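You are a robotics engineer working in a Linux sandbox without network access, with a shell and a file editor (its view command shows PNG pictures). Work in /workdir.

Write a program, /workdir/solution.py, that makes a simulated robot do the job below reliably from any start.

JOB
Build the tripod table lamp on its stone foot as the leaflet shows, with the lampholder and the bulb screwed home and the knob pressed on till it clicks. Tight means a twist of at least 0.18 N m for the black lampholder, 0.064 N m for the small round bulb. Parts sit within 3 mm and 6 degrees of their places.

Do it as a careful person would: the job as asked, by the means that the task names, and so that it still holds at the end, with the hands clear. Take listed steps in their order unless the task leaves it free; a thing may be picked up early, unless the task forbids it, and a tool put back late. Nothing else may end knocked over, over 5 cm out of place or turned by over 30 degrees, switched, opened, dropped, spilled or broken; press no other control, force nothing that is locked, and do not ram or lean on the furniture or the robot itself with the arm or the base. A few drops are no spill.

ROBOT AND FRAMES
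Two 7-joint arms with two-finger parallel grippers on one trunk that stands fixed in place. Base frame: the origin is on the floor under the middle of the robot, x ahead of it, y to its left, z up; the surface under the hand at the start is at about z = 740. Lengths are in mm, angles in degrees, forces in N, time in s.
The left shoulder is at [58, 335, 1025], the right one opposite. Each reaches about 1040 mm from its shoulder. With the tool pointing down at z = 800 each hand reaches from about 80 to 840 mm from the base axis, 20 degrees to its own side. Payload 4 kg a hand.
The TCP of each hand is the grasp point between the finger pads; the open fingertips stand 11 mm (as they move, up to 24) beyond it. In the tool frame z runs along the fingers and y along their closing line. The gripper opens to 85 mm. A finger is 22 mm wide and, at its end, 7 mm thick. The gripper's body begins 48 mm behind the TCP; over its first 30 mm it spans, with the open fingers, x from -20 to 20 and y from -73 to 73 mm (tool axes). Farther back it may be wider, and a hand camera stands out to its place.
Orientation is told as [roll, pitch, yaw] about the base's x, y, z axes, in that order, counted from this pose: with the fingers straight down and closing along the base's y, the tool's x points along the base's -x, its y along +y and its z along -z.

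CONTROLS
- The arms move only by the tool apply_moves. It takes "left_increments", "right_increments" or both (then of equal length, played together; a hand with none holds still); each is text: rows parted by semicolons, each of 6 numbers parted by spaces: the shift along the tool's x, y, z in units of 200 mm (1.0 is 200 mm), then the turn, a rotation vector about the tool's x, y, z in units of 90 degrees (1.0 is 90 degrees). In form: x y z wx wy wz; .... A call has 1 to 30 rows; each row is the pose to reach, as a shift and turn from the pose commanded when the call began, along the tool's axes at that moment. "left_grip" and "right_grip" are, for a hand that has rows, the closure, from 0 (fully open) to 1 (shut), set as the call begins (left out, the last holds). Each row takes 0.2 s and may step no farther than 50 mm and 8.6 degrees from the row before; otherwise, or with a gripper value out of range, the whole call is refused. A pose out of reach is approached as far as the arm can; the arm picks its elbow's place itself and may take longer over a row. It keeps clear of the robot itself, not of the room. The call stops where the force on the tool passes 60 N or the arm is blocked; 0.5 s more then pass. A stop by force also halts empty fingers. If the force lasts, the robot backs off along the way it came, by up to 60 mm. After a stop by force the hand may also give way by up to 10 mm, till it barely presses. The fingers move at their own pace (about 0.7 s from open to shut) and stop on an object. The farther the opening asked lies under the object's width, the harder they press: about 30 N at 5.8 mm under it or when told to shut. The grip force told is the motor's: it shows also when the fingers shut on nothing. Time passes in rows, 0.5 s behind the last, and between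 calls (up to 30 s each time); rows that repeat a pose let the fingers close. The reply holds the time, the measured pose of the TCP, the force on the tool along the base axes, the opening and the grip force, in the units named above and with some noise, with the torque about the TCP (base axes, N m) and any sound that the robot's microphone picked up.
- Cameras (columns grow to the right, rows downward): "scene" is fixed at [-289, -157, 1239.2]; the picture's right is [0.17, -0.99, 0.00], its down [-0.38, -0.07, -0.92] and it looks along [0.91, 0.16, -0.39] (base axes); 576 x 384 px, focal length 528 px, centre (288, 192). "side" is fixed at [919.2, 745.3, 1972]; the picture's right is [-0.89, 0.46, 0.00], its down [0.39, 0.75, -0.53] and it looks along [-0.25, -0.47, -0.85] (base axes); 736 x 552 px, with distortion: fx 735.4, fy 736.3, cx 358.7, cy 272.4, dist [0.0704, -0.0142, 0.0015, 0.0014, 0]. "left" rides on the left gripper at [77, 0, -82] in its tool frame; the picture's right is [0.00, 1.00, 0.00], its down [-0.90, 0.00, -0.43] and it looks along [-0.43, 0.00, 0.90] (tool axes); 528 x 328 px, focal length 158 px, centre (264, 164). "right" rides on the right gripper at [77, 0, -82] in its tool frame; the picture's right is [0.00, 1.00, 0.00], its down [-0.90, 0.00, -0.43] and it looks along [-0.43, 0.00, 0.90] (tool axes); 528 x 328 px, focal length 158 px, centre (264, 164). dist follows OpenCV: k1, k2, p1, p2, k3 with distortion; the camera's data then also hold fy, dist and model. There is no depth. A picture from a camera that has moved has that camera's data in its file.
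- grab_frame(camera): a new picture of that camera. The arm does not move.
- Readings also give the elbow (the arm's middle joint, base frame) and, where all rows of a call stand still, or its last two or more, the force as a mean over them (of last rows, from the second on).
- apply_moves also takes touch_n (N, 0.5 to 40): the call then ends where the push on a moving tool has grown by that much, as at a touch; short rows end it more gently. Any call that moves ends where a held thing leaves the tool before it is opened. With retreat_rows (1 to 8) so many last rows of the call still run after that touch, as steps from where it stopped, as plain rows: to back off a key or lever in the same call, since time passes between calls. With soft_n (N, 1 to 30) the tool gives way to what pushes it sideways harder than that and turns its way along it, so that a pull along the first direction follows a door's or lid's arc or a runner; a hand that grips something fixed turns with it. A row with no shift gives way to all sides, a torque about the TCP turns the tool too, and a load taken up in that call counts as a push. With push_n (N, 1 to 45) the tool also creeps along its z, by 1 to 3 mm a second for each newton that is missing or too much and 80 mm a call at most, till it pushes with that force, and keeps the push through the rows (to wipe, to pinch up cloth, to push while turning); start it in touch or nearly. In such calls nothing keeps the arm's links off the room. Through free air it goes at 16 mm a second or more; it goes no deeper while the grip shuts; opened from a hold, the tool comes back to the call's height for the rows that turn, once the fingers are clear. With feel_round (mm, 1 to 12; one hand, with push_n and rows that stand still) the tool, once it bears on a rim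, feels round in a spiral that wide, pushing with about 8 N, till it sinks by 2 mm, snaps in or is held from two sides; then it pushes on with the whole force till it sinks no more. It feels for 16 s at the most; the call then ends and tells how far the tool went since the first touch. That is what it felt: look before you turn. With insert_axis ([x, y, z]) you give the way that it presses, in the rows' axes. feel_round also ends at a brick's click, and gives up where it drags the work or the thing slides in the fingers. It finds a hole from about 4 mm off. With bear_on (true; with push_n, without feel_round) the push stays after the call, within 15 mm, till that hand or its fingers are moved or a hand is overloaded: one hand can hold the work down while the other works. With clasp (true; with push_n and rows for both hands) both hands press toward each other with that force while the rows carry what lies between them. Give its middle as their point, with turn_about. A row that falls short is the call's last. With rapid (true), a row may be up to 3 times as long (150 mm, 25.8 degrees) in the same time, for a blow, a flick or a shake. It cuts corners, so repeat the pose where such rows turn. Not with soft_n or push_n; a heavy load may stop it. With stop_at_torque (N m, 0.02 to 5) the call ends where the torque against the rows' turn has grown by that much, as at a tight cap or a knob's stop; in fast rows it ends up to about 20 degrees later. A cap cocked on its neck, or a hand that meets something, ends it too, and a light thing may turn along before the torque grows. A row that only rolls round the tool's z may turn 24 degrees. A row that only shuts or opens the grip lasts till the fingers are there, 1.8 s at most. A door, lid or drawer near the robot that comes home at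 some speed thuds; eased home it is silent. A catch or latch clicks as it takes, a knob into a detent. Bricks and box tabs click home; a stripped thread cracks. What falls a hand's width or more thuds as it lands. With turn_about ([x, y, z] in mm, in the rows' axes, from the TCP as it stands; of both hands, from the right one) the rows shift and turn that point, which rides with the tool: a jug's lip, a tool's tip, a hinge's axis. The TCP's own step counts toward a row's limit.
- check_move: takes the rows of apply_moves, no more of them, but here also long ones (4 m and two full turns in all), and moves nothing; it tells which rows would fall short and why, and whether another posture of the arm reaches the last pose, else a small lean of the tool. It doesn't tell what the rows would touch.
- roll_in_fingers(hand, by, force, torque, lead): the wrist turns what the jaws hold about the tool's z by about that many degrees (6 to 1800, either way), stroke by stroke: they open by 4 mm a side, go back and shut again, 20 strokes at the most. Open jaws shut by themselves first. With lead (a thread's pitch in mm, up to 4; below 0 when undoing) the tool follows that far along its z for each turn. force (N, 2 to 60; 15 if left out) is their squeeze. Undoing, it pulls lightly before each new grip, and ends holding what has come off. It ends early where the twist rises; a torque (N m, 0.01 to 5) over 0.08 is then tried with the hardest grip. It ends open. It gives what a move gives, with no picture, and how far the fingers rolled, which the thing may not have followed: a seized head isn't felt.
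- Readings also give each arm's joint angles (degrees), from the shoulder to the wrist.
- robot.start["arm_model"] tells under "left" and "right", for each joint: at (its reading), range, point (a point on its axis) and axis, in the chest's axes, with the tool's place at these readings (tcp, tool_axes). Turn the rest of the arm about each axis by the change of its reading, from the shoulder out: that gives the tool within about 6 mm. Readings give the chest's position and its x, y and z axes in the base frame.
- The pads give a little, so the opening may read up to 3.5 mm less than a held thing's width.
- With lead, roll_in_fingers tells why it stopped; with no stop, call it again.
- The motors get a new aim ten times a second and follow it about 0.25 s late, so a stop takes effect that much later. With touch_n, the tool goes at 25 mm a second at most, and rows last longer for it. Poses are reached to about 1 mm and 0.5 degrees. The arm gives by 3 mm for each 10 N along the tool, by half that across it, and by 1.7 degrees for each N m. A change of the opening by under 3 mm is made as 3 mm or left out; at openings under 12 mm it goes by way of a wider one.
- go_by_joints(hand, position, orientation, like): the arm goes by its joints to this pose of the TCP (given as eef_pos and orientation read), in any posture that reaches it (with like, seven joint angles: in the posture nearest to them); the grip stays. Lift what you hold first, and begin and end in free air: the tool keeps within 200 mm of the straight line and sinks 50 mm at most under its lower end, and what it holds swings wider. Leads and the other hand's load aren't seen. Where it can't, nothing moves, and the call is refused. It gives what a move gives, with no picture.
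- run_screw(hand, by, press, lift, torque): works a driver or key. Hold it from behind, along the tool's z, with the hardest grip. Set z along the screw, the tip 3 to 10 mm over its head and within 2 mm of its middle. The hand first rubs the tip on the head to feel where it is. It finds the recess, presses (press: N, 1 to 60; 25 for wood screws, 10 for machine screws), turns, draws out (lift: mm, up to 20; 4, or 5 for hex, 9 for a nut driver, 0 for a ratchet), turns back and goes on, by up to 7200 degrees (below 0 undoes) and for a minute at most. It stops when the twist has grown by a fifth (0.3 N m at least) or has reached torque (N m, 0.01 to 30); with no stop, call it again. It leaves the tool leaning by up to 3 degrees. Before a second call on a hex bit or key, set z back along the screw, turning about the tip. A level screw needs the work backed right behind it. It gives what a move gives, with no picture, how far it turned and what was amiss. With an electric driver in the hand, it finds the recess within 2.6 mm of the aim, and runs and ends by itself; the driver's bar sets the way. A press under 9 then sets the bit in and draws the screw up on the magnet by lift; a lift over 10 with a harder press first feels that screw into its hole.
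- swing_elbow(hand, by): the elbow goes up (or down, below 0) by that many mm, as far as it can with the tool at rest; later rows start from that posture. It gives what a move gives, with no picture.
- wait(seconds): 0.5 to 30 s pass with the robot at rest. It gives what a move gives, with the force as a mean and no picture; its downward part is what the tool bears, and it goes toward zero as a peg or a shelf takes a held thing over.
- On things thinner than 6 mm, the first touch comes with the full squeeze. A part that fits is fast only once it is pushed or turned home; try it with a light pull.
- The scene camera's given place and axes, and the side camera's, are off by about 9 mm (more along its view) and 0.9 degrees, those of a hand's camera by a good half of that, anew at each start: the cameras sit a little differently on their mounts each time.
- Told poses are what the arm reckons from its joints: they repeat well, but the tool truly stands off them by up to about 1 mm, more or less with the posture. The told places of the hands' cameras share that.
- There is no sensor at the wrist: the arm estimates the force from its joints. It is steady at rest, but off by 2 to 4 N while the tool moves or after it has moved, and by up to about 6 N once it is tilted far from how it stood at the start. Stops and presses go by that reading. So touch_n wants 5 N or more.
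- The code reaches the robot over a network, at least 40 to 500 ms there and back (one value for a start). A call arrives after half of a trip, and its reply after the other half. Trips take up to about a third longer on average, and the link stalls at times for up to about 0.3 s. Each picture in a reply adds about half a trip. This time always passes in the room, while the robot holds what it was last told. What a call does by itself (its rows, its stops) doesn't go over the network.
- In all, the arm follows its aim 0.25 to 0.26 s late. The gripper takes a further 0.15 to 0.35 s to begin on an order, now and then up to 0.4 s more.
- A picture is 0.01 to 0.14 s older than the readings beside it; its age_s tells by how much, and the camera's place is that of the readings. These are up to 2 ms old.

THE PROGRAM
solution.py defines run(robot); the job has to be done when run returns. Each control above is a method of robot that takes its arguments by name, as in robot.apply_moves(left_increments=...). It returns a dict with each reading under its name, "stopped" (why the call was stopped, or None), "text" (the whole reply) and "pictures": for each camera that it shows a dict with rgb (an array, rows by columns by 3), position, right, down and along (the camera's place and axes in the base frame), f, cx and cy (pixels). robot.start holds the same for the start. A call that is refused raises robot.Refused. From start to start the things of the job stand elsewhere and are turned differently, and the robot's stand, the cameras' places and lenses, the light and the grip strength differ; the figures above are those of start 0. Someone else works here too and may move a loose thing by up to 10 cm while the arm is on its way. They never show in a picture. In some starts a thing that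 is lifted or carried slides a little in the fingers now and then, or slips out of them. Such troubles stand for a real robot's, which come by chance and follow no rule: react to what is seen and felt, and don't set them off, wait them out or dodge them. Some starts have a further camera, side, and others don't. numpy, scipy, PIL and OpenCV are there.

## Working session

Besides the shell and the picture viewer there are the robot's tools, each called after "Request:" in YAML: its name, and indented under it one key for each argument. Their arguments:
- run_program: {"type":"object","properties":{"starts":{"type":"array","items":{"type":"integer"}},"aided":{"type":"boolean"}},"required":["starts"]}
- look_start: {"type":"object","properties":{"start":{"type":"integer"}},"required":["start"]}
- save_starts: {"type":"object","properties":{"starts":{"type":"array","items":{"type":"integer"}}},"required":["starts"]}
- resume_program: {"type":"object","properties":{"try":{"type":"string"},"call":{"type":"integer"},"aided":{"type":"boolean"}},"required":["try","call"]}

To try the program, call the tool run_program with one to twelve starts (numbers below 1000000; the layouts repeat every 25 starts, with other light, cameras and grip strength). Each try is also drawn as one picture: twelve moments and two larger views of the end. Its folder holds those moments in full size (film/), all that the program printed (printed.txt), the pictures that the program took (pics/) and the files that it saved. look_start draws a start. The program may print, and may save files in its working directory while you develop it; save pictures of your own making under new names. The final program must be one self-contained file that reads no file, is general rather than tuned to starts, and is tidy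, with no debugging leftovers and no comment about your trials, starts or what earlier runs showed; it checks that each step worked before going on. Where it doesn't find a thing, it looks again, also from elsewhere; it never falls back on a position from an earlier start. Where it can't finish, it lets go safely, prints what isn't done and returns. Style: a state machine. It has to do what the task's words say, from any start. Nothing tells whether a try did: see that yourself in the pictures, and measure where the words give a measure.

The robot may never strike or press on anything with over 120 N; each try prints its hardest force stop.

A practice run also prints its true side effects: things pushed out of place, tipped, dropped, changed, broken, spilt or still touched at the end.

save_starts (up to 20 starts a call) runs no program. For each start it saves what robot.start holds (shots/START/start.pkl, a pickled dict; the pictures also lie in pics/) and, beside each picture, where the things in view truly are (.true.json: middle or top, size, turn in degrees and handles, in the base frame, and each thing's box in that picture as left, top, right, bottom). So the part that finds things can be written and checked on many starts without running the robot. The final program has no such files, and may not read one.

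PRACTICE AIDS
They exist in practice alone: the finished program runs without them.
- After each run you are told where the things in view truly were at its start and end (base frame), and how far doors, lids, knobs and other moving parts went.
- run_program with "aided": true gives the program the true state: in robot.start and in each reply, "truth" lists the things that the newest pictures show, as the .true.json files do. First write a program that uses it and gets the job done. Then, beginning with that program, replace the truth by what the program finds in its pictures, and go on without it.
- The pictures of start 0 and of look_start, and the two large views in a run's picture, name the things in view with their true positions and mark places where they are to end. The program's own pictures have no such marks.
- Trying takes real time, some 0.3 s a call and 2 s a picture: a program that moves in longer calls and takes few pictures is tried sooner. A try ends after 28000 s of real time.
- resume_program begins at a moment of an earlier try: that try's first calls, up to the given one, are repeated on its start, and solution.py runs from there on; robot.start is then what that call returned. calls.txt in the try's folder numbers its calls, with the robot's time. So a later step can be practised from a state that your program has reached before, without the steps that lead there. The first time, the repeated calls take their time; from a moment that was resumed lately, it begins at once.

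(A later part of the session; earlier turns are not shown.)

```bash
cd /workdir; cat src/f_hands.py
```

```text
# ---------------------------------------------------------------- parts and grips

TILTS = {25: 0, 15: 2, 35: 3, 0: 6, 45: 8, 55: 14, -15: 16}
ROUND = np.arange(0, 360, 15)
HOLDER_SEAT = 160.4
HOLDER_TOP = HOLDER_SEAT + 34


class Part:
    """How a part is held and where it goes.

    It is `width` wide in the fingers, whose lowest corner is `low` above its underside and which bear
    `bearing_at` above that. The levels are those of its underside above the table: it passes over the
    lamp at `top`, meets its mate at `mouth`, comes to `rest`, and after screwing or pressing is at `seat`.
    """

    stands = True

    def __init__(self, width, low, bearing_at, top, mouth, rest, seat=None, spins=ROUND, tilts=TILTS, slack=16.0):
        self.width, self.low, self.bearing_at = width, low, bearing_at
        self.top, self.mouth, self.rest, self.seat = top, mouth, rest, seat or rest
        self.spins, self.tilts, self.wide = spins, tilts, min(FULL_OPENING, width + slack)

    def grips(self):
        """The ways to hold it, as (cost, the tool in the part's frame)."""
        for tilt, cost in self.tilts.items():
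            side, t = (1 if tilt >= 0 else -1), np.radians(abs(tilt))
            ahead = (PAD_HALF - 0.1 * abs(tilt) - self.bearing_at * np.sin(t)) / np.cos(t)
            R = tool_axes(0, tilt)
            grip = Frame(np.array([-side * ahead, 0, self.low]) - R @ (-side * PAD_HALF, 0, finger_tip(self.width)), R)
            for half_turn in (0, 180)[:1 if self.spins is ROUND else 2]:
                yield cost, standing(0, 0, 0, half_turn) * grip

    def pinches(self, shape):
        """The lines on which the fingers can close however it lies, as (cost, width, the part's spin, a frame with y along the line)."""
        for spin in self.spins:
            yield 0, self.width, spin, Frame((0, 0, self.low + self.bearing_at))
        if shape.height < 40:
            yield 4, shape.height, 0, Frame(shape.middle, turn((90, 0, 0)))

    def paths(self, scene):
        """The ways onto the foot, as frames of the part on the foot: from its seat up to where it comes in."""
        return [[standing(0, 0, z) for z in (self.seat, self.top + 14)]]

    def homes(self, scene):
        """The free slots, as (tray, frame), for a part that can't stand on the table."""
        return []


class Knob(Part):
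    def paths(self, scene):
        return [[standing(SHAFT_OUT, 0, z) for z in (self.seat, self.top + 25)]]


class Bulb(Part):
    stands = False

    def homes(self, scene):
        return [("board", BOARD_SLOTS["bulb"])]


class Leg(Part):
    stands = False

    def pinches(self, shape):
        yield 0, 12, 0, Frame((-41, 0, 109), turn((0, 0, 90)))
        for cost, x, z in ((0, -26, 84), (2, -31, 93), (4, -20.5, 58), (8, -10, 37)):
            yield cost, self.width, 0, Frame((x, 0, z))
            yield cost, 11, 0, Frame((x, 0, z), turn((0, -27, 0)) @ turn((0, 0, 90)))

    def homes(self, scene):
        taken = [slot.p for slot in scene.slots("rack").values()]
        return [("rack", standing(20.45, slot.p[1], 0, yaw) * standing(-20.45, -slot.p[1], 0) * slot)
                for slot in RACK_SLOTS.values() for yaw in (0, 180) if all(norm(slot.p - other) > 10 for other in taken)]

    def grips(self):
        for lean, cost in ((15, 0), (7, 1), (25, 1), (0, 3), (35, 5), (-10, 8), (-20, 12)):
            for x, z, extra in ((-26, 84, 0), (-31, 93, 2), (-35, 103, 5)):
                for azimuth, tilt, blind in ((0, -lean, 0), (180, lean, 14 if 0 < lean < 20 else 3)):
                    R = tool_axes(azimuth, tilt)
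                    yield cost + extra + blind, Frame(np.array([x, 0, z]) - R[:, 2] * (finger_tip(self.width) - 11), R)

    def paths(self, scene):
        taken = [slot.yaw for name, slot in scene.slots("foot").items() if name in RACK_SLOTS]
        return [[standing(0, 0, 0, angle) * standing(SOCKET_OUT + x, 0, z) for x, z in ((0, self.seat), (0, self.top + 10), (16, self.top + 22))]
                for angle in SOCKET_ANGLES if all(abs(wrap(angle - other)) > 30 for other in taken)]


LEG = Leg(10, 0, 0, FOOT_TOP, FOOT_TOP, FOOT_TOP - SOCKET_DEPTH, spins=(0,), slack=10)
FOOT = Part(8, 135, 12, 0, 0, 0, slack=22)
PARTS = {
    "knob": Knob(22, 4, 7, SHAFT_TOP, SHAFT_TOP, 24.5, 23, tilts={15: 0, 25: 2, 35: 6}),
    "leg 1": LEG,
    "leg 2": LEG,
    "leg 3": LEG,
    "collar": Part(41, 2.5, 8, ROD_TOP, ROD_TOP - 12, 109.6),
    "bead": Part(26, 2.5, 6, ROD_TOP, ROD_TOP, 125.6),
    "sleeve": Part(15, 3, 8, ROD_TOP, ROD_TOP, 141.5),
    "cup": Part(62, 2, 6, ROD_TOP, ROD_TOP, 157.5),
    "holder": Part(26, 17, 9, ROD_TOP, ROD_TOP, 166.2, HOLDER_SEAT, tilts={0: 0}),
    "cover": Part(33, 15, 10, HOLDER_TOP, HOLDER_TOP, HOLDER_SEAT),
    "bulb": Bulb(39, 36, 11, HOLDER_TOP, HOLDER_TOP, 186.3, 177, tilts={0: 0}),
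    "tube": Part(56, 66, 14, 244, ROD_TOP, HOLDER_SEAT, slack=22),
    "shade": Part(62, 83, 10, 253, 169.5, 162, spins=(0, 120, 240), slack=18),
}
THREADS = {"holder": (1.25, 0.34), "bulb": (2.8, 0.125)}  # lead in mm, tightening torque in N m


def levelled(frame, pivot=(0, 0, 0)):
    """The nearest pose with a level closing line that leaves this point of the tool where it is."""
    pose = Pose(frame.p, bearing(frame.R[:, 1]) + 90, np.degrees(np.arctan2(frame.R[2, 0], -frame.R[2, 2])))
    return pose.shifted(frame.out(pivot) - pose.out(pivot))


def merit(arm, frames, opening, cloud, beat=-1e3):
    """How good a row of tool poses is for this arm, or None if it won't do or can't beat a given merit."""
    poses = [levelled(frame) for frame in frames]
    ease = min(arm.ease(pose) for pose in poses)
    worth = -14 * np.exp(-max(ease, 0) / 18) - abs(arm.twist(poses[0])) / 60
    if ease < 0 or worth < beat:
        return None
    room = clearance(poses[0], opening, cloud)
    for a, b in zip(poses, poses[1:]):
        steps = int(norm(b.p - a.p) / 14) + 1
        for i in range(steps):
            if room < 0.5:
                return None
            room = min(room, clearance(a.shifted((b.p - a.p) * (i + 1) / steps), opening, cloud))
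    return None if room < 0.5 else worth - 20 * np.exp(-room / 3)


def best_path(arm, paths, grip, opening, cloud):
    """Of these paths of a part, the best for the arm that holds it with this grip: (merit, path), or None."""
    best = None
    for path in sorted(paths, key=lambda path: abs(arm.twist(levelled(path[0] * grip)))):
        worth = merit(arm, [frame * grip for frame in path], opening, cloud, best[0] if best else -1e3)
        if worth is not None and (not best or worth > best[0]):
            best = (worth, path)
    return best


# Who takes a part: with which grip, bearing `width` apart and opening to `wide`, and the part spun by how much.
# Its path is told in the frame of a base (the foot or a tray), or with no base ends on the table.
Plan = collections.namedtuple("Plan", "worth hand grip width wide spin base path")


def plan_put(scene, name, hand, grip):
    """The best way onto the foot for a part held with this grip, or None."""
    part, foot = PARTS[name], scene["foot"].frame
    paths = [[foot * spun(frame, spin) for frame in path] for path in part.paths(scene) for spin in part.spins]
    best = best_path(hand, paths, grip, part.wide, scene.cloud([name]))
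    return best and Plan(best[0], hand, grip, part.width, part.wide, 0, "foot", [foot.inverse() * frame for frame in best[1]])


def stands_ready(scene, name):
    return name in scene.riders or PARTS[name].stands and scene[name].frame.lean < 5


def plan_part(scene, name, hands):
    """The best way to take a part and put it on the foot, or None."""
    thing, part, cloud = scene[name], PARTS[name], scene.cloud([name])
    lifts = [[spun(thing.frame, spin).shifted(UP * z) for z in (0, 35)] for spin in part.spins]
    best = None
    for (cost, grip), hand in itertools.product(sorted(part.grips(), key=lambda way: way[0]), hands * stands_ready(scene, name)):
        cost += 0 if hand.mount.fitted else 3
        take = (not best or -cost - 1 > best.worth) and best_path(hand, lifts, grip, part.wide, cloud)
        put = take and (not best or take[0] - cost - 0.5 > best.worth) and plan_put(scene, name, hand, grip)
        if put and (not best or take[0] + put.worth - cost > best.worth):
            best = put._replace(worth=take[0] + put.worth - cost, spin=take[1][0].yaw - thing.frame.yaw)
    return best


STEEPEST = (-42, 67)
OFF_LEVEL = 22.0


def slope(frame):
    """How far a tool's closing line is off level."""
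    return float(np.degrees(np.arcsin(min(1.0, abs(frame.R[2, 1])))))


def workable(frame, off_level):
    return slope(frame) < off_level and STEEPEST[0] < levelled(frame).tilt < STEEPEST[1]


def drawn_up(grip, width, shape, frame, margin):
    """The grip drawn up till the fingertips are this much above the lowest point of the part, which lies at this frame."""
    tips = (frame * grip).out([(x, 0, finger_tip(width)) for x in (-PAD_HALF, PAD_HALF)])
    lift = max(0.0, frame.out(shape.cloud)[:, 2].min() + margin - tips[:, 2].min())
    return grip * Frame((frame * grip).R[2] * (lift, 0, lift))


def free_spots(scene, name, hand):
    """A few places on the table, clear of the other things and of where the part is now, and handy for this arm."""
    places = area(scene["foot"].frame.p, 450, 15, TABLE_Z)
    gaps, inside = cKDTree(scene.cloud()[:, :2]).query(places[:, :2])[0], -scene.ground.distance(places + UP * 200)
    awkward = np.abs(np.linalg.norm(places - hand.shoulder, axis=1) - 600) + np.maximum(0, -places[:, 1] * hand.outward)
    size = np.linalg.norm(WHOLE[name.split()[0]].cloud - WHOLE[name.split()[0]].middle, axis=1).max()
    worths, spots = np.minimum(gaps, 100) + np.minimum(inside, 60) - awkward / 4, []
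    for k in np.argsort(-worths):
        if gaps[k] > min(size, 76) + 8 and inside[k] > 0 and len(spots) < 4 and all(norm(places[k] - spot) > 70 for spot in spots):
            spots.append(places[k])
    return spots


def berths(scene, name, hand, axes):
    """Where a part can be put down, as (cost, base, paths): ready for use and at no cost, or lying, or turned as it is."""
    kind, part, spots = name.split()[0], PARTS[name], free_spots(scene, name, hand)
    for tray, slot in part.homes(scene):
        mouth = scene[tray].frame.out(slot.out(UP * 7))
        yield 0, tray, [[standing(*mouth[:2], TABLE_Z + z, (scene[tray].frame * slot).yaw) for z in (slot.p[2], 36, 50)]]
    rests = [(30 * bool(frame.lean), frame) for _, frame in RESTS[kind][not part.stands:] if frame.lean < 179]
    for cost, rest in rests + [(0, WHOLE[kind].flip)] * (kind in EITHER_WAY_UP) + [(45, WHOLE[kind].laid(axes))]:
        yield cost, None, [[standing(*spot, yaw).shifted(UP * z) * rest for z in (0, 40)] for spot in spots for yaw in range(0, 360, 20)]


class Prospects:
    """The merit of the step that would follow if a part were put down here or there."""

    def __init__(self, scene, name, hands):
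        self.scene, self.name, self.hands, self.known = scene, name, hands, {}
        self.shape = WHOLE[name.split()[0]]

    def key(self, frame):
        return tuple(np.round(frame.out([(0, 0, 0), (0, 0, 50), self.shape.middle]), -1).ravel())

    def at_most(self, frame):
        return self.known.get(self.key(frame), 0.0)

    def worth(self, base, frame):
        if self.key(frame) not in self.known:
            scene, name = self.scene.copy(), self.name
            scene.place(name, frame * self.shape.flip if name in EITHER_WAY_UP and frame.lean > 135 else frame, self.shape)
            if base:
                scene.seat(name, base, scene[base].frame.inverse() * frame)
            plan = plan_part(scene, name, self.hands) if stands_ready(scene, name) else plan_rest(scene, name, self.hands, True)
            self.known[self.key(frame)] = plan.worth if plan else -50.0 if stands_ready(scene, name) else -90.0
        return self.known[self.key(frame)]


def plan_down(scene, take, name, ways, prospects=None, beat=-1e3, fixed=False):
    """Adds the best of these berths to the plan for taking a part, or gives None. Unless fixed, the grip is drawn up to suit."""
    shape, cloud, best = WHOLE[name.split()[0]], scene.cloud([name]), None
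    for cost, base, paths in ways:
        if paths and take.worth - cost > beat and workable(paths[0][0] * take.grip, 3 if base else 9):
            grip = take.grip if fixed else drawn_up(take.grip, take.width, shape, paths[0][0], -3)
            so_far, origin = take.worth - cost - norm(grip.p - take.grip.p) / 2, scene[base].frame if base else Frame()
            for path in paths:
                needed = beat + 0.5 - so_far - (prospects.at_most(path[0]) if prospects else 0)
                worth = merit(take.hand, [frame * grip for frame in path], take.wide, cloud, needed) if needed < 0 else None
                if worth is not None and worth > needed:
                    worth += so_far + (prospects.worth(base, path[0]) if prospects else 0)
                    if worth > beat:
                        beat, best = worth, take._replace(worth=worth, grip=grip, base=base, path=[origin.inverse() * frame for frame in path])
    return best


def pickups(thing, part):
    """The grips on a part as it lies, as (cost, width, spin, grip); the cheapest first."""
    grips = []
    for cost, width, spin, line in part.pinches(thing.shape):
        frame = spun(thing.frame, spin)
        for angle, side in itertools.product(range(5, 360, 10), (0, 180)) if slope(frame * line) < OFF_LEVEL else ():
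            deep = line * Frame(R=turn((0, angle, 0))) * standing(0, 0, 9 - finger_tip(width), side)
            if workable(frame * deep, OFF_LEVEL):
                grip = drawn_up(deep, width, thing.shape, frame, 2)
                awkward = norm(grip.p - deep.p) / 2 + slope(frame * grip) / 2 + abs(levelled(frame * grip).tilt - 10) / 15
                grips.append((cost + awkward, width, spin, grip))
    return sorted(grips, key=lambda way: way[0])


def plan_rest(scene, name, hands, last=False):
    """The best way to take a part as it lies and put it down better, or None. With last, it has to be ready for use then."""
    thing, cloud, best = scene[name], scene.cloud([name]), None
    grips, prospects = pickups(thing, PARTS[name]), None if last else Prospects(scene, name, hands)
    ways = {(hand, spin): list(berths(scene, name, hand, spun(thing.frame, spin).R)) for hand in hands for spin in {way[2] for way in grips}}
    for final, (cost, width, spin, grip), hand in itertools.product((True, False)[:2 - last], grips, hands):
        frame, cost, beat = spun(thing.frame, spin), cost + (0 if hand.mount.fitted else 3), best.worth if best else -1e3
        useful = [(price, base, paths) for price, base, paths in ways[hand, spin]
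                  if paths and final == (not price) and -price - cost > beat and workable(paths[0][0] * grip, 9)]
        take = merit(hand, [frame.shifted(UP * z) * grip for z in (0, 35)], width + 9, cloud, beat + cost) if useful else None
        if take is not None and clearance(frame * grip, width + 4, thing.cloud) > 0:
            best = plan_down(scene, Plan(take - cost, hand, grip, width, width + 9, spin, None, None), name, useful, prospects, beat) or best
    return best


def plan_shift(scene, site, hands):
    """The best way to carry the foot by its rod to a site, or None."""
    foot, cloud = scene["foot"].frame, scene.cloud(["foot"])
    swing = wrap(site.yaw - foot.yaw)
    way = [spun(foot, swing * share).shifted((site.p - foot.p) * share + UP * 30) for share in np.linspace(0, 1, int(abs(swing) / 30) + 2)]
    paths = [[spun(frame, spin) for frame in (foot, *way, site)] for spin in ROUND]
    ways = [(best_path(hand, paths, grip, FOOT.wide, cloud), cost, hand, grip) for cost, grip in FOOT.grips() for hand in hands]
    plans = [Plan(way[0] - cost, hand, grip, FOOT.width, FOOT.wide, way[1][0].yaw - foot.yaw, None, way[1])
             for way, cost, hand, grip in ways if way]
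    return max(plans, key=lambda plan: plan.worth, default=None)


def rehearse(scene, site, hands, names, beat):
    """The merit of the hardest of these steps with the foot at this site, or None if it does not beat the one given."""
    scene, worst = scene.copy(), 0.0
    scene.place("foot", site)
    for name, for_good in [(name, False) for name in names if name == "bulb"] + [(name, True) for name in names]:
        plan = plan_part(scene, name, hands)
        if not plan or plan.worth <= beat:
            return None
        worst = min(worst, plan.worth)
        if for_good:
            scene.seat(name, "foot", plan.path[0])
    return worst


FOOT_ROOM = 82.0
SITE_SHIFTS, SITE_WAYS = (15, 30, 45, 60, 80, 100, 120, 145, 170), np.array([0, 25, -25, 50, -50, 80, -80])
SITE_SPINS = (0, 25, -25, 55, -55, 90, -90, 120, -120, 150, -150)


def sites(scene, hands):
    """Where the foot can be put, as (cost, frame): toward the robot, on the table, and with a free straight way there."""
    foot = scene.group("foot")
    start, cloud = foot.frame.p, scene.cloud(foot.members)
    yield 0.0, foot.frame
    if not plan_shift(scene, foot.frame, hands):
        return
    low = cloud[cloud[:, 2] < TABLE_Z + 130, :2]
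    middle = bearing(np.mean([hand.shoulder for hand in hands], axis=0) - start)
    for shift in [0 * UP] + [heading(way) * length for length in SITE_SHIFTS for way in middle + SITE_WAYS]:
        gaps = [np.linalg.norm(low - place[:2], axis=1).min() for place in between(start, start + shift, 12, 0)]
        if min(gaps) > min(FOOT_ROOM, gaps[0] - 1) and scene.ground.distance(start + shift) < max(-60, scene.ground.distance(start) + 1):
            for spin in SITE_SPINS[:None if foot.members & set(RACK_SLOTS) else 5]:
                if spin or shift.any():
                    yield 3 + norm(shift) / 9 + abs(spin) / 10, spun(foot.frame, spin).shifted(shift)


def choose_site(scene, hands, names, good_enough):
    """Where to do these steps: where the foot stands if that is good enough, else as near to it as will do; or None."""
    best = (-70.0, None)
    for cost, site in sorted(sites(scene, hands), key=lambda entry: entry[0]):
        if best[0] + cost > good_enough:
            break
        worst = rehearse(scene, site, hands, names, best[0] + cost + 0.5)
        if worst is not None and (not cost or plan_shift(scene, site, hands)):
            best = (worst - cost, site)
            log("site", cost, site.p - scene["foot"].frame.p, wrap(site.yaw - scene["foot"].frame.yaw), worst, len(names))  #dbg
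    return best[1]


PARKING_Z = 1140.0
PLAIN_POSTURE = (-50, 20, 0, 80, 0, 80, 0)


def thinned(start, poses, step, turn_step):
    """Leaves out the poses that rows of this length can skip."""
    kept, last = [], start
    for pose, following in zip(poses, poses[1:]):
        if norm(following.p - last.p) > step or np.hypot(following.azimuth - last.azimuth, following.tilt - last.tilt) > turn_step:
            kept.append(pose)
            last = pose
    return kept + poses[-1:]


class Hand(Arm):
    """An arm with its camera and what it holds. The hold is the load's frame in the tool's."""

    def __init__(self, robot, side):
        super().__init__(robot, side)
        self.mount = Mount()
        self.load = self.hold = self.imprint = None
        self.held_at, self.slid = 0.0, False

    @property
    def skin(self):
        points = hand_skin(self.opening)
        return np.vstack([points, self.hold.out(self.load.shape.cloud)]) if self.load else points

    @property
    def carried(self):
        """Where the load is, by the arm's readings."""
        return self.tool * self.hold

    @property
    def level(self):
        return self.carried.p[2] - TABLE_Z

    def look(self):
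        self.rest()
        self.mind_load()
        self.trim()
        picture = self.robot.grab_frame(camera=self.side)["pictures"][self.side]
        keep(self, picture)  #dbg
        return View(picture, self.mount, self.tool, self.opening, self.load and self.load.at(self.carried))

    def pose_for(self, frame):
        """The tool pose that puts the load at this frame."""
        return self.near(levelled(frame * self.hold.inverse(), self.hold.p))

    def near(self, pose):
        return Pose(pose.p, self.aim.azimuth + wrap(pose.azimuth - self.aim.azimuth), pose.tilt)

    def parked(self):
        return self.from_polar((50 * self.outward, 430, PARKING_Z, 0, 0))

    def straighten(self):
        """Goes up and, by its joints, to its parking place with the elbow on top; tells whether it did."""
        self.follow([self.within_reach(self.aim.at_height(z)) for z in np.arange(PARKING_Z, self.aim.p[2], -25)[::-1]], step=30)
        return self.tool.p[2] > PARKING_Z - 135 and self.go_by_joints(self.parked(), PLAIN_POSTURE)

    @property
    def wound_up(self):
        return abs(self.read("joint angles")[0]) > 100 or abs(self.read("joint angles")[2]) > 90

    def aloft(self, pose):
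        """The pose raised till the hand and its load are above all the loose things."""
        return pose.shifted(UP * max(0.0, TRAVEL_FLOOR - pose.out(self.skin)[:, 2].min()))

    def follow(self, waypoints, **options):
        stopped = super().follow(waypoints, **options)
        self.mind_load()
        return stopped

    @property
    def emptied(self):
        return self.opening < self.held_at - 4

    def mind_load(self):
        if self.load and self.emptied:
            raise Trouble("the %s has slipped out of the fingers" % self.load.name)

    def move(self, *waypoints, **options):
        self.sweep([self.near(pose) for pose in waypoints], **options)

    def sweep(self, waypoints, **options):
        stopped = self.follow(waypoints, **options)
        if stopped:
            raise Trouble("the %s hand was stopped: %s" % (self.side, stopped))

    def lower(self, pose, force=7.0, step=1.5):
        """Goes toward a pose till it touches something; tells whether it did."""
        return bool(self.follow([self.near(pose)], step=step, touch_n=force))

    def rise(self, by, step=10.0):
        """Goes straight up, as far as the arm reaches."""
        top = next((up for up in np.arange(by, 0, -3.0) if self.ease(self.aim.shifted(UP * up)) > -3), 0.0)
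        self.move(self.aim.shifted(UP * top), step=step)

    def grasp(self, thing, grip, width):
        self.set_opening(0)
        self.rest()
        if not width - 3.5 < self.opening < width + 2:
            raise Trouble("the fingers are %.1f mm apart on the %s" % (self.opening, thing.name))
        off = self.tool.inverse() * thing.frame * grip
        self.load, self.hold, self.imprint = thing, Frame(off.p * (1, 0, 1), turn(turn_of(off.R) * (0, 1, 0))) * grip.inverse(), None
        self.held_at, self.slid = self.opening, False
        log("grasp", thing.name, "op", self.opening, "off", off.p, turn_of(off.R))  #dbg

    def release(self, opening):
        self.load = None
        self.set_opening(opening)

    def track(self, view, others=(), touch=None):
        """Takes account of any slide of the load in the fingers; tells how far that has moved its underside."""
        self.imprint = self.imprint or Imprint(view, view.loads[0])
        if view.hidden(self.carried.out(self.imprint.points), others).mean() > 0.35:
            log("track hidden")  #dbg
            return 0.0
        slide, margin = self.imprint.slide(view, self.hold, touch)
        before, end_on = self.hold, self.load.kind == "leg" and self.hold.p[0] < 10
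        if end_on and margin > 5:
            log("track end on", slide.p[::2], turn_of(slide.R)[1], margin)  #dbg
            raise Misfit("the %s has slid in the fingers" % self.load.name)
        if not end_on and margin > (3 if self.slid or touch else 5):
            self.hold, self.slid = slide * self.hold, True
        log("track", self.load.name, slide.p[::2], "turn %.1f" % turn_of(slide.R)[1], "under", view.tool.R @ ((slide * before).p - before.p), "margin %.1f" % margin, "SLID" if before is not self.hold else "")  #dbg
        return norm(self.hold.p - before.p)
```

```bash
cd /workdir; cat src/g_bench.py
```

```text
# ---------------------------------------------------------------- getting about and finding things

# Where to look for the foot: the hand, and the bearing and distance from its shoulder.
OVERVIEWS = ((0, -25, 600), (0, 15, 480), (1, 20, 600), (1, -20, 520), (0, 55, 480), (1, 50, 480))
# What is looked for, and how: the spacing of the places and the turns that are tried, and the least match of colours and edges.
SEARCHES = {"foot": (8, (0,), 1.1), "leaflet": (10, range(0, 360, 5), 1.3), "shade": (6, (0,), 1.0),
            "board": (6, range(0, 360, 8), 0.85), "rack": (6, range(0, 360, 8), 1.25),
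            "tube": (4, (0,), 1.2), "cup": (5, (0,), 1.2), "collar": (5, (0,), 1.25)}
KIT_SPREAD, MOVE_SPREAD, FALL_SPREAD = 480, 150, 250
ROUND_ABOUT = [0 * UP] + [heading(way) * 140 for way in (0, 120, 240)]
CONFIRMED, GLIMPSED, RECOGNISED, UNMISTAKABLE = 0.55, 1.3, 1.45, 1.6


class Moved(Trouble):
    """A thing is not where it was last seen."""

    def __init__(self, name):
        super().__init__("the %s is not where it was" % name)
        self.name = name


def seats(scene, name):
    """The free places where a part can stand in something, as (base, slot)."""
    part = PARTS[name]
    return part.homes(scene) + [("foot", path[0].shifted(UP * (part.rest - part.seat))) for path in part.paths(scene)]


def rating(views, thing, others):
    """How well the pictures show a thing where it is, by its colours and its edges."""
    share, count = support(views, thing, others)
    return 1.5 * likeness(views, thing.shape, thing.frame.p[None], thing.frame.R)[0] + share * count / (count + 8)


def variants(views, thing, inner):
    """A thing that may be propped up on something: as guessed, tipped to suit the colours, and a leg rolled over from there too."""
    yield thing.at(thing.frame)
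    tipped = thing.at(tumbled(views, thing, inner.out(WHOLE[thing.kind].middle)))
    yield tipped
    if thing.kind == "leg":
        yield thing.at(tipped.frame * inner * LEG_ROLL * inner.inverse())


def sightings(scene, name, views, centre, half):
    """Where the pictures may show a part that could lie anyhow round this place: (rating, frame), the likeliest first."""
    part, kind, others, close = PARTS[name], name.split()[0], scene.standing(), half < 100
    places = Heights(scene.cloud(["leaflet"]), margin=5).surfaces(area(centre, half, 3 if close else 4.5, TABLE_Z))
    guesses = [(Thing(name, scene[base].frame * slot), Frame()) for base, slot in seats(scene, name)]
    for shape, inner in RESTS[kind][not part.stands:]:
        for turns in np.arange(0, 360, 10 if part is LEG else 30).reshape(2, -1) if 1 < inner.lean < 179 else [[0]]:
            guesses += [(Thing(name, frame, shape), inner) for frame in scan(views, shape, places, yaws(turns), 4 - close - (len(turns) > 1))]
    found, props = [], cKDTree(scene.cloud())
    for thing, inner in guesses:
        fit(views, {thing: ON_TABLE}, (4, 3), others)
        if name in MARKS:
            turn_by_marks(views, thing, *MARKS[name])
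        fit(views, {thing: ON_TABLE}, (2, 1.5), others)
        found.append((rating(views, thing, others), thing.frame * inner))
        for loose in variants(views, thing, inner) if close else ():
            fit(views, {loose: (8, 8, 8, 15, 15, 15)}, (6, 4, 3, 2, 1.5), others, pivot=inner.out(WHOLE[kind].middle))
            propped = props.query((loose.frame * inner).out(WHOLE[kind].cloud))[0].min() < 7
            found.append((rating(views, loose, others) - (0.05 if propped else 0.3), loose.frame * inner))
    return sorted(found, key=lambda entry: -entry[0])


def right_way_round(views, thing, others, before):
    """The thing's frame, or that with its ends swapped: whichever the pictures show, else the one that points as it did before."""
    ends, axis = [thing.frame, thing.frame * thing.shape.flip], unit(thing.shape.middle)
    if thing.kind in EITHER_WAY_UP:
        return min(ends, key=lambda frame: frame.lean)
    marks = []
    for frame in ends:
        end = Thing(thing.name, frame, ENDS["leg"] if thing.kind == "leg" else thing.shape)
        fit(views, {end: (1.5,) * 6}, (2, 1.5, 1.5), others, pivot=thing.shape.middle)
        end.shape = ENDS[thing.kind]
        seen = [support(views, end, others, slack) for slack in (0.4, 0.7, 1.0)]
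        habit = (25 if thing.kind == "leg" else 3) * (frame.R @ axis) @ (before.R @ axis)
        marks.append(np.mean([(share - 0.3) * count for share, count in seen]) + habit)
    log("ends", np.array(marks))  #dbg
    return ends[np.argmax(marks)]


class Bench:
    """The two hands and the scene they work in."""

    def __init__(self, robot):
        self.robot, self.scene = robot, Scene()
        self.hands = [Hand(robot, "left"), Hand(robot, "right")]
        self.busy, self.doubts, self.fallen = list(self.hands), [], set()

    def nearest(self, point):
        return min(self.hands, key=lambda hand: norm(hand.shoulder - point))

    def other(self, hand):
        return self.hands[hand is self.hands[0]]

    def cross(self, hand, goal):
        """Goes over everything to the lowest free place above the goal."""
        heights, skin = Heights(self.scene.cloud(), self.scene.unseen_top), hand.skin
        start, end = hand.aim, hand.unwound(goal)
        for _ in range(3):
            start, end = (hand.within_reach(heights.above(pose, skin)) for pose in (start, end))
        route = find_route(hand, start, end, skin, heights)
        if route is None:
            raise Trouble("the %s hand has no free way" % hand.side)
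        rise, crossing, descent, roomy = route
        for stretch, step in (([start] + rise, 20), (crossing, 45 if roomy else 20), (descent, 20)):
            if stretch and (len(stretch) > 1 or norm(stretch[0].p - hand.aim.p) > 1):
                sinking = stretch[-1].p[2] < min(hand.aim.p[2], hand.aloft(stretch[-1]).p[2]) - 10
                guard = {"touch_n": 15} if sinking else {}
                hand.sweep(thinned(hand.aim, stretch, step, step / 5.5), step=step, turn_step=step / 5.5, **guard)

    def park(self, hand):
        if not (hand.wound_up and hand.straighten()):
            self.cross(hand, hand.parked())
            hand.go_by_joints(hand.aim, PLAIN_POSTURE)

    def travel(self, hand, goal):
        for other in self.busy:
            if other is not hand:
                self.park(other)
        self.busy = [hand]
        if hand.wound_up and norm(goal.p - hand.aim.p) + abs(wrap(goal.azimuth - hand.aim.azimuth)) > 60:
            hand.straighten()
        self.cross(hand, goal)

    def approach(self, hand, goal):
        self.travel(hand, goal)
        if norm(goal.p - hand.aim.p) > 1:
            hand.move(goal, step=8, touch_n=10)

    def look_at(self, hand, point, twist, height, tilt=25, beyond=0):
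        """A picture from this height over a point of the table and so far beyond it, or as near to that as is free and in reach."""
        azimuth = bearing(point - hand.shoulder) + twist
        eye = np.array([point[0], point[1], TABLE_Z + height]) + heading(azimuth) * beyond
        pose = Pose(eye - tool_axes(azimuth, tilt) @ CAMERA_MOUNT.p, azimuth, tilt)
        self.travel(hand, hand.within_reach(hand.unwound(pose), 8))
        return hand.look()

    def look_round(self, hand, point, height=430, beyond=0):
        views = [self.look_at(hand, point, twist, height, beyond=beyond) for twist in (-75, 0, 75)]
        if not hand.mount.known:
            seat_camera(views)
        return views

    def find(self, name, views, centre, half):
        """Looks for a thing that stands on the table, in these pictures and round a place; tells whether they show it."""
        scene = self.scene
        thing = scene.group(name) if name in scene.things else joined(name, Frame(), TRAYS.get(name, {}))
        others, with_legs = scene.standing(thing.members), name == "foot" and thing.members & set(RACK_SLOTS)
        spacing, turns, least = (6, range(-56, 57, 8), 1.0) if with_legs else SEARCHES[name]
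        for view in views if "leaflet" in scene.things else ():
            view.blank(scene["leaflet"])
        places = Heights(scene.cloud(thing.members), margin=5).free(area(centre, half, spacing, TABLE_Z))
        found = []
        for frame in scan(views, thing.shape, places, yaws(thing.frame.yaw + np.array(turns))):
            candidate = thing.at(frame)
            if name in MARKS and not with_legs:
                fit(views, {candidate: ON_TABLE}, (4, 3), others)
                turn_by_marks(views, candidate, *MARKS[name])
            fit(views, {candidate: ON_TABLE}, (4, 3, 2), others)
            colours = likeness(views, thing.shape, candidate.frame.p[None], candidate.frame.R)[0]
            found.append((colours + support(views, candidate, others, 1.5)[0], candidate.frame))
        quality, frame = max(found, key=lambda entry: entry[0])
        log("find", name, frame.p, frame.yaw, np.array([q for q, _ in found]))  #dbg
        if quality > least:
            fresh = name not in scene.things
            scene.place(name, frame)
            for rider, slot in TRAYS.get(name, {}).items() if fresh else ():
                scene.seat(rider, name, slot)
        return quality > least

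    def find_foot(self):
        """Finds the foot; gives the hand that has looked at it and its pictures."""
        for index, way, distance in OVERVIEWS:
            spot = self.hands[index].shoulder + heading(way) * distance
            views = [self.look_at(self.hands[index], spot, 0, 445)]
            guess = scan(views, SHAPES["foot"], area(spot, 450, 8, TABLE_Z), [EYE], 1)[0].p
            log("overview", guess, likeness(views, SHAPES["foot"], guess[None]))  #dbg
            if likeness(views, SHAPES["foot"], guess[None])[0] > 0.45:
                hand = self.nearest(guess)
                views = self.look_round(hand, guess)
                if self.find("foot", views, guess, MOVE_SPREAD):
                    return hand, views
        raise Trouble("the foot is nowhere to be seen")

    def survey(self):
        """Finds all things of the job."""
        self.busy = [hand for hand in self.busy if not hand.straighten()]
        hand, views = self.find_foot()
        centre, seen = self.scene["foot"].frame.p, list(views)
        spots = [centre + heading(bearing(centre) + way) * 260 for way in (90, 180, -90, 0)]
        while True:
            missing = [name for name in SEARCHES if name not in self.scene.things and not self.find(name, seen, centre, KIT_SPREAD)]
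            if not missing:
                break
            if not spots:
                raise Trouble("not to be seen: the " + ", the ".join(missing))
            seen = views + self.look_round(self.nearest(spots[0]), spots.pop(0), 400)
        self.scene.mark_ground()
        views = self.calibrate(hand, views)
        for twist in (60, -60, 120, -120):
            views.append(self.look_at(hand, self.scene["foot"].frame.p, twist, 260))
            self.confirm(views[-1:], "foot", 5)
            if turn_by_shaft(views[6:], self.scene["foot"]):
                return
        raise Trouble("the knob's shaft is not to be seen")

    def calibrate(self, hand, views=None):
        """Fits the camera's mount to pictures of the things from far and near; gives these pictures."""
        scene = self.scene
        hand.set_opening(FULL_OPENING)
        views = views or self.look_round(hand, scene["foot"].frame.p, 400)
        views += [self.look_at(hand, scene["board"].frame.p, twist, 200, 10) for twist in (70, -70, 0)]
        views.append(self.look_at(hand, scene["foot"].frame.p, 0, 260))
        seat_camera(views)
        groups = scene.groups(["leaflet"])
        for reaches in ((4, 3, 2), (2, 1.5, 1.5)):
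            fit(views, dict.fromkeys(groups, ON_TABLE), reaches, scene.standing(), mounts=[hand.mount])
        for group in groups:
            log("cal", group.name, group.frame.p, group.frame.yaw, *support(views, group, scene.standing()))  #dbg
            if support(views, group, scene.standing())[0] > CONFIRMED:
                scene.place(group.name, group.frame)
        log("mount", hand.side, hand.mount.offset)  #dbg
        hand.mount.fitted = True
        return views

    def ready(self, hand):
        """Tells whether the hand's camera was calibrated already, and sees to it if not."""
        was_fitted = hand.mount.fitted
        if not was_fitted:
            self.calibrate(hand)
        return was_fitted

    def search(self, hand, name):
        """Looks for a thing that is no longer where it was: from above that place, then from round about."""
        centre = self.scene[name].frame.p
        for shift in ROUND_ABOUT:
            if self.find(name, self.look_round(hand, centre + shift, 380), centre, MOVE_SPREAD + norm(shift)):
                return
        raise Trouble("the %s is nowhere to be seen" % name)

    def clear_view(self, hand):
        self.travel(hand, hand.aloft(hand.aim))
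        if not hand.load:
            hand.set_opening(FULL_OPENING)

    def examine(self, hand, name, frame):
        """Takes a close look at a part that seems to be at this frame; tells whether it is thereabouts, and notes how."""
        scene, shape, part = self.scene, WHOLE[name.split()[0]], PARTS[name]
        middle = frame.out(shape.middle)
        scene.place(name, frame, shape)
        self.clear_view(hand)
        views = [self.look_at(hand, middle, twist, middle[2] - TABLE_Z + 140, tilt, beyond)
                 for twist, tilt, beyond in ((-135, 0, 77), (-45, 0, 77), (0, 15, 0), (45, 0, 77), (135, 0, 77))]
        del scene.things[name]
        quality, frame = sightings(scene, name, views, middle, 45)[0]
        log("examine", name, quality, frame.out(shape.middle), "lean %.1f" % frame.lean, "axis", frame.R[:, 2])  #dbg
        witness(self, name, views, frame)  #dbg
        if quality < RECOGNISED:
            return False
        scene.place(name, right_way_round(views, Thing(name, frame, shape), scene.standing(), scene.last_seen[name]), shape)
        for base, slot in seats(scene, name):
            off = (scene[base].frame * slot).inverse() * scene[name].frame
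            if norm(off.p[:2]) < 3 and part.seat - part.rest - 3.5 < off.p[2] < 3.5 and off.lean < 8 and (part is not LEG or abs(off.yaw) < 15):
                scene.seat(name, base, slot.shifted(UP * np.clip(off.p[2], part.seat - part.rest, 0) * (base == "foot")))
                log("seated", name, base, off.p, off.lean)  #dbg
        return True

    def seek(self, hand, name):
        """Finds a part that is not in the scene: where it was last seen, or from above that place, or from round about."""
        scene, last = self.scene, self.scene.last_seen[name]
        if not hand.load and name not in self.fallen and self.examine(hand, name, last):
            return
        self.fallen.discard(name)
        self.clear_view(hand)
        for shift, known in [(shift, scene.standing()) for shift in ROUND_ABOUT] + [(0 * UP, [scene["leaflet"]])]:
            views = self.look_round(hand, last.p + shift, 350, -50)
            for view, thing in itertools.product(views, known):
                view.blank(thing)
            tried = []
            for quality, frame in sightings(scene, name, views, last.p + shift, FALL_SPREAD):
                middle = frame.out(WHOLE[name.split()[0]].middle)
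                if quality > GLIMPSED and len(tried) < 3 and all(norm(middle - other) > 35 for other in tried):
                    log("glimpse", name, quality, middle, frame.lean)  #dbg
                    tried.append(middle)
                    if hand.load and quality > UNMISTAKABLE:
                        return scene.place(name, frame, WHOLE[name.split()[0]])
                    if not hand.load and self.examine(hand, name, frame):
                        return
        raise Hopeless("the %s is nowhere to be seen" % name)

    def confirm(self, views, name, turning=2.0):
        """Fits a thing, and what it stands with, to these pictures. The newest of them must show it."""
        scene = self.scene
        group, others = scene.group(scene.base_of(name)), scene.standing()
        before = group.frame
        fit(views, {group: (*ON_TABLE[:5], turning)}, (4, 3, 2, 1.5), others)
        share, count = support(views[-1:], group, others)
        log("confirm", group.name, group.frame.p - before.p, wrap(group.frame.yaw - before.yaw), share, count)  #dbg
        if share < CONFIRMED and count >= 15:
            raise Moved(group.name)
        scene.place(group.name, group.frame)
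        if name != group.name:
            thing, play = scene[name].at(scene[name].frame), 0.3 if name in RACK_SLOTS else 2.0
            fit(views, {thing: (play, play, 0, 0, 0, 0)}, (2, 1.5, 1.5), others)
            share, count = support(views[-1:], thing, others)
            log("confirm", name, thing.frame.p - scene[name].frame.p, share, count)  #dbg
            if share < 0.35 and count >= 10:
                raise Moved(name)
            scene.seat(name, group.name, group.frame.inverse() * thing.frame)

    def mind_neighbours(self, view, name):
        """Checks that the things round this one are still where they were."""
        scene = self.scene
        singles = [scene[rider] for rider in scene.slots("board")]
        for thing in scene.groups(["leaflet"]) + singles:
            if norm(thing.frame.p - scene[name].frame.p) < 300 and self.doubts.count(thing.name) < 3:
                share, count = support([view], thing, scene.standing(), 2.0)
                if share < 0.35 and count >= 15:
                    log("neighbour", thing.name, share, count)  #dbg
                    self.doubts.append(thing.name)
                    raise Moved(thing.name)
```

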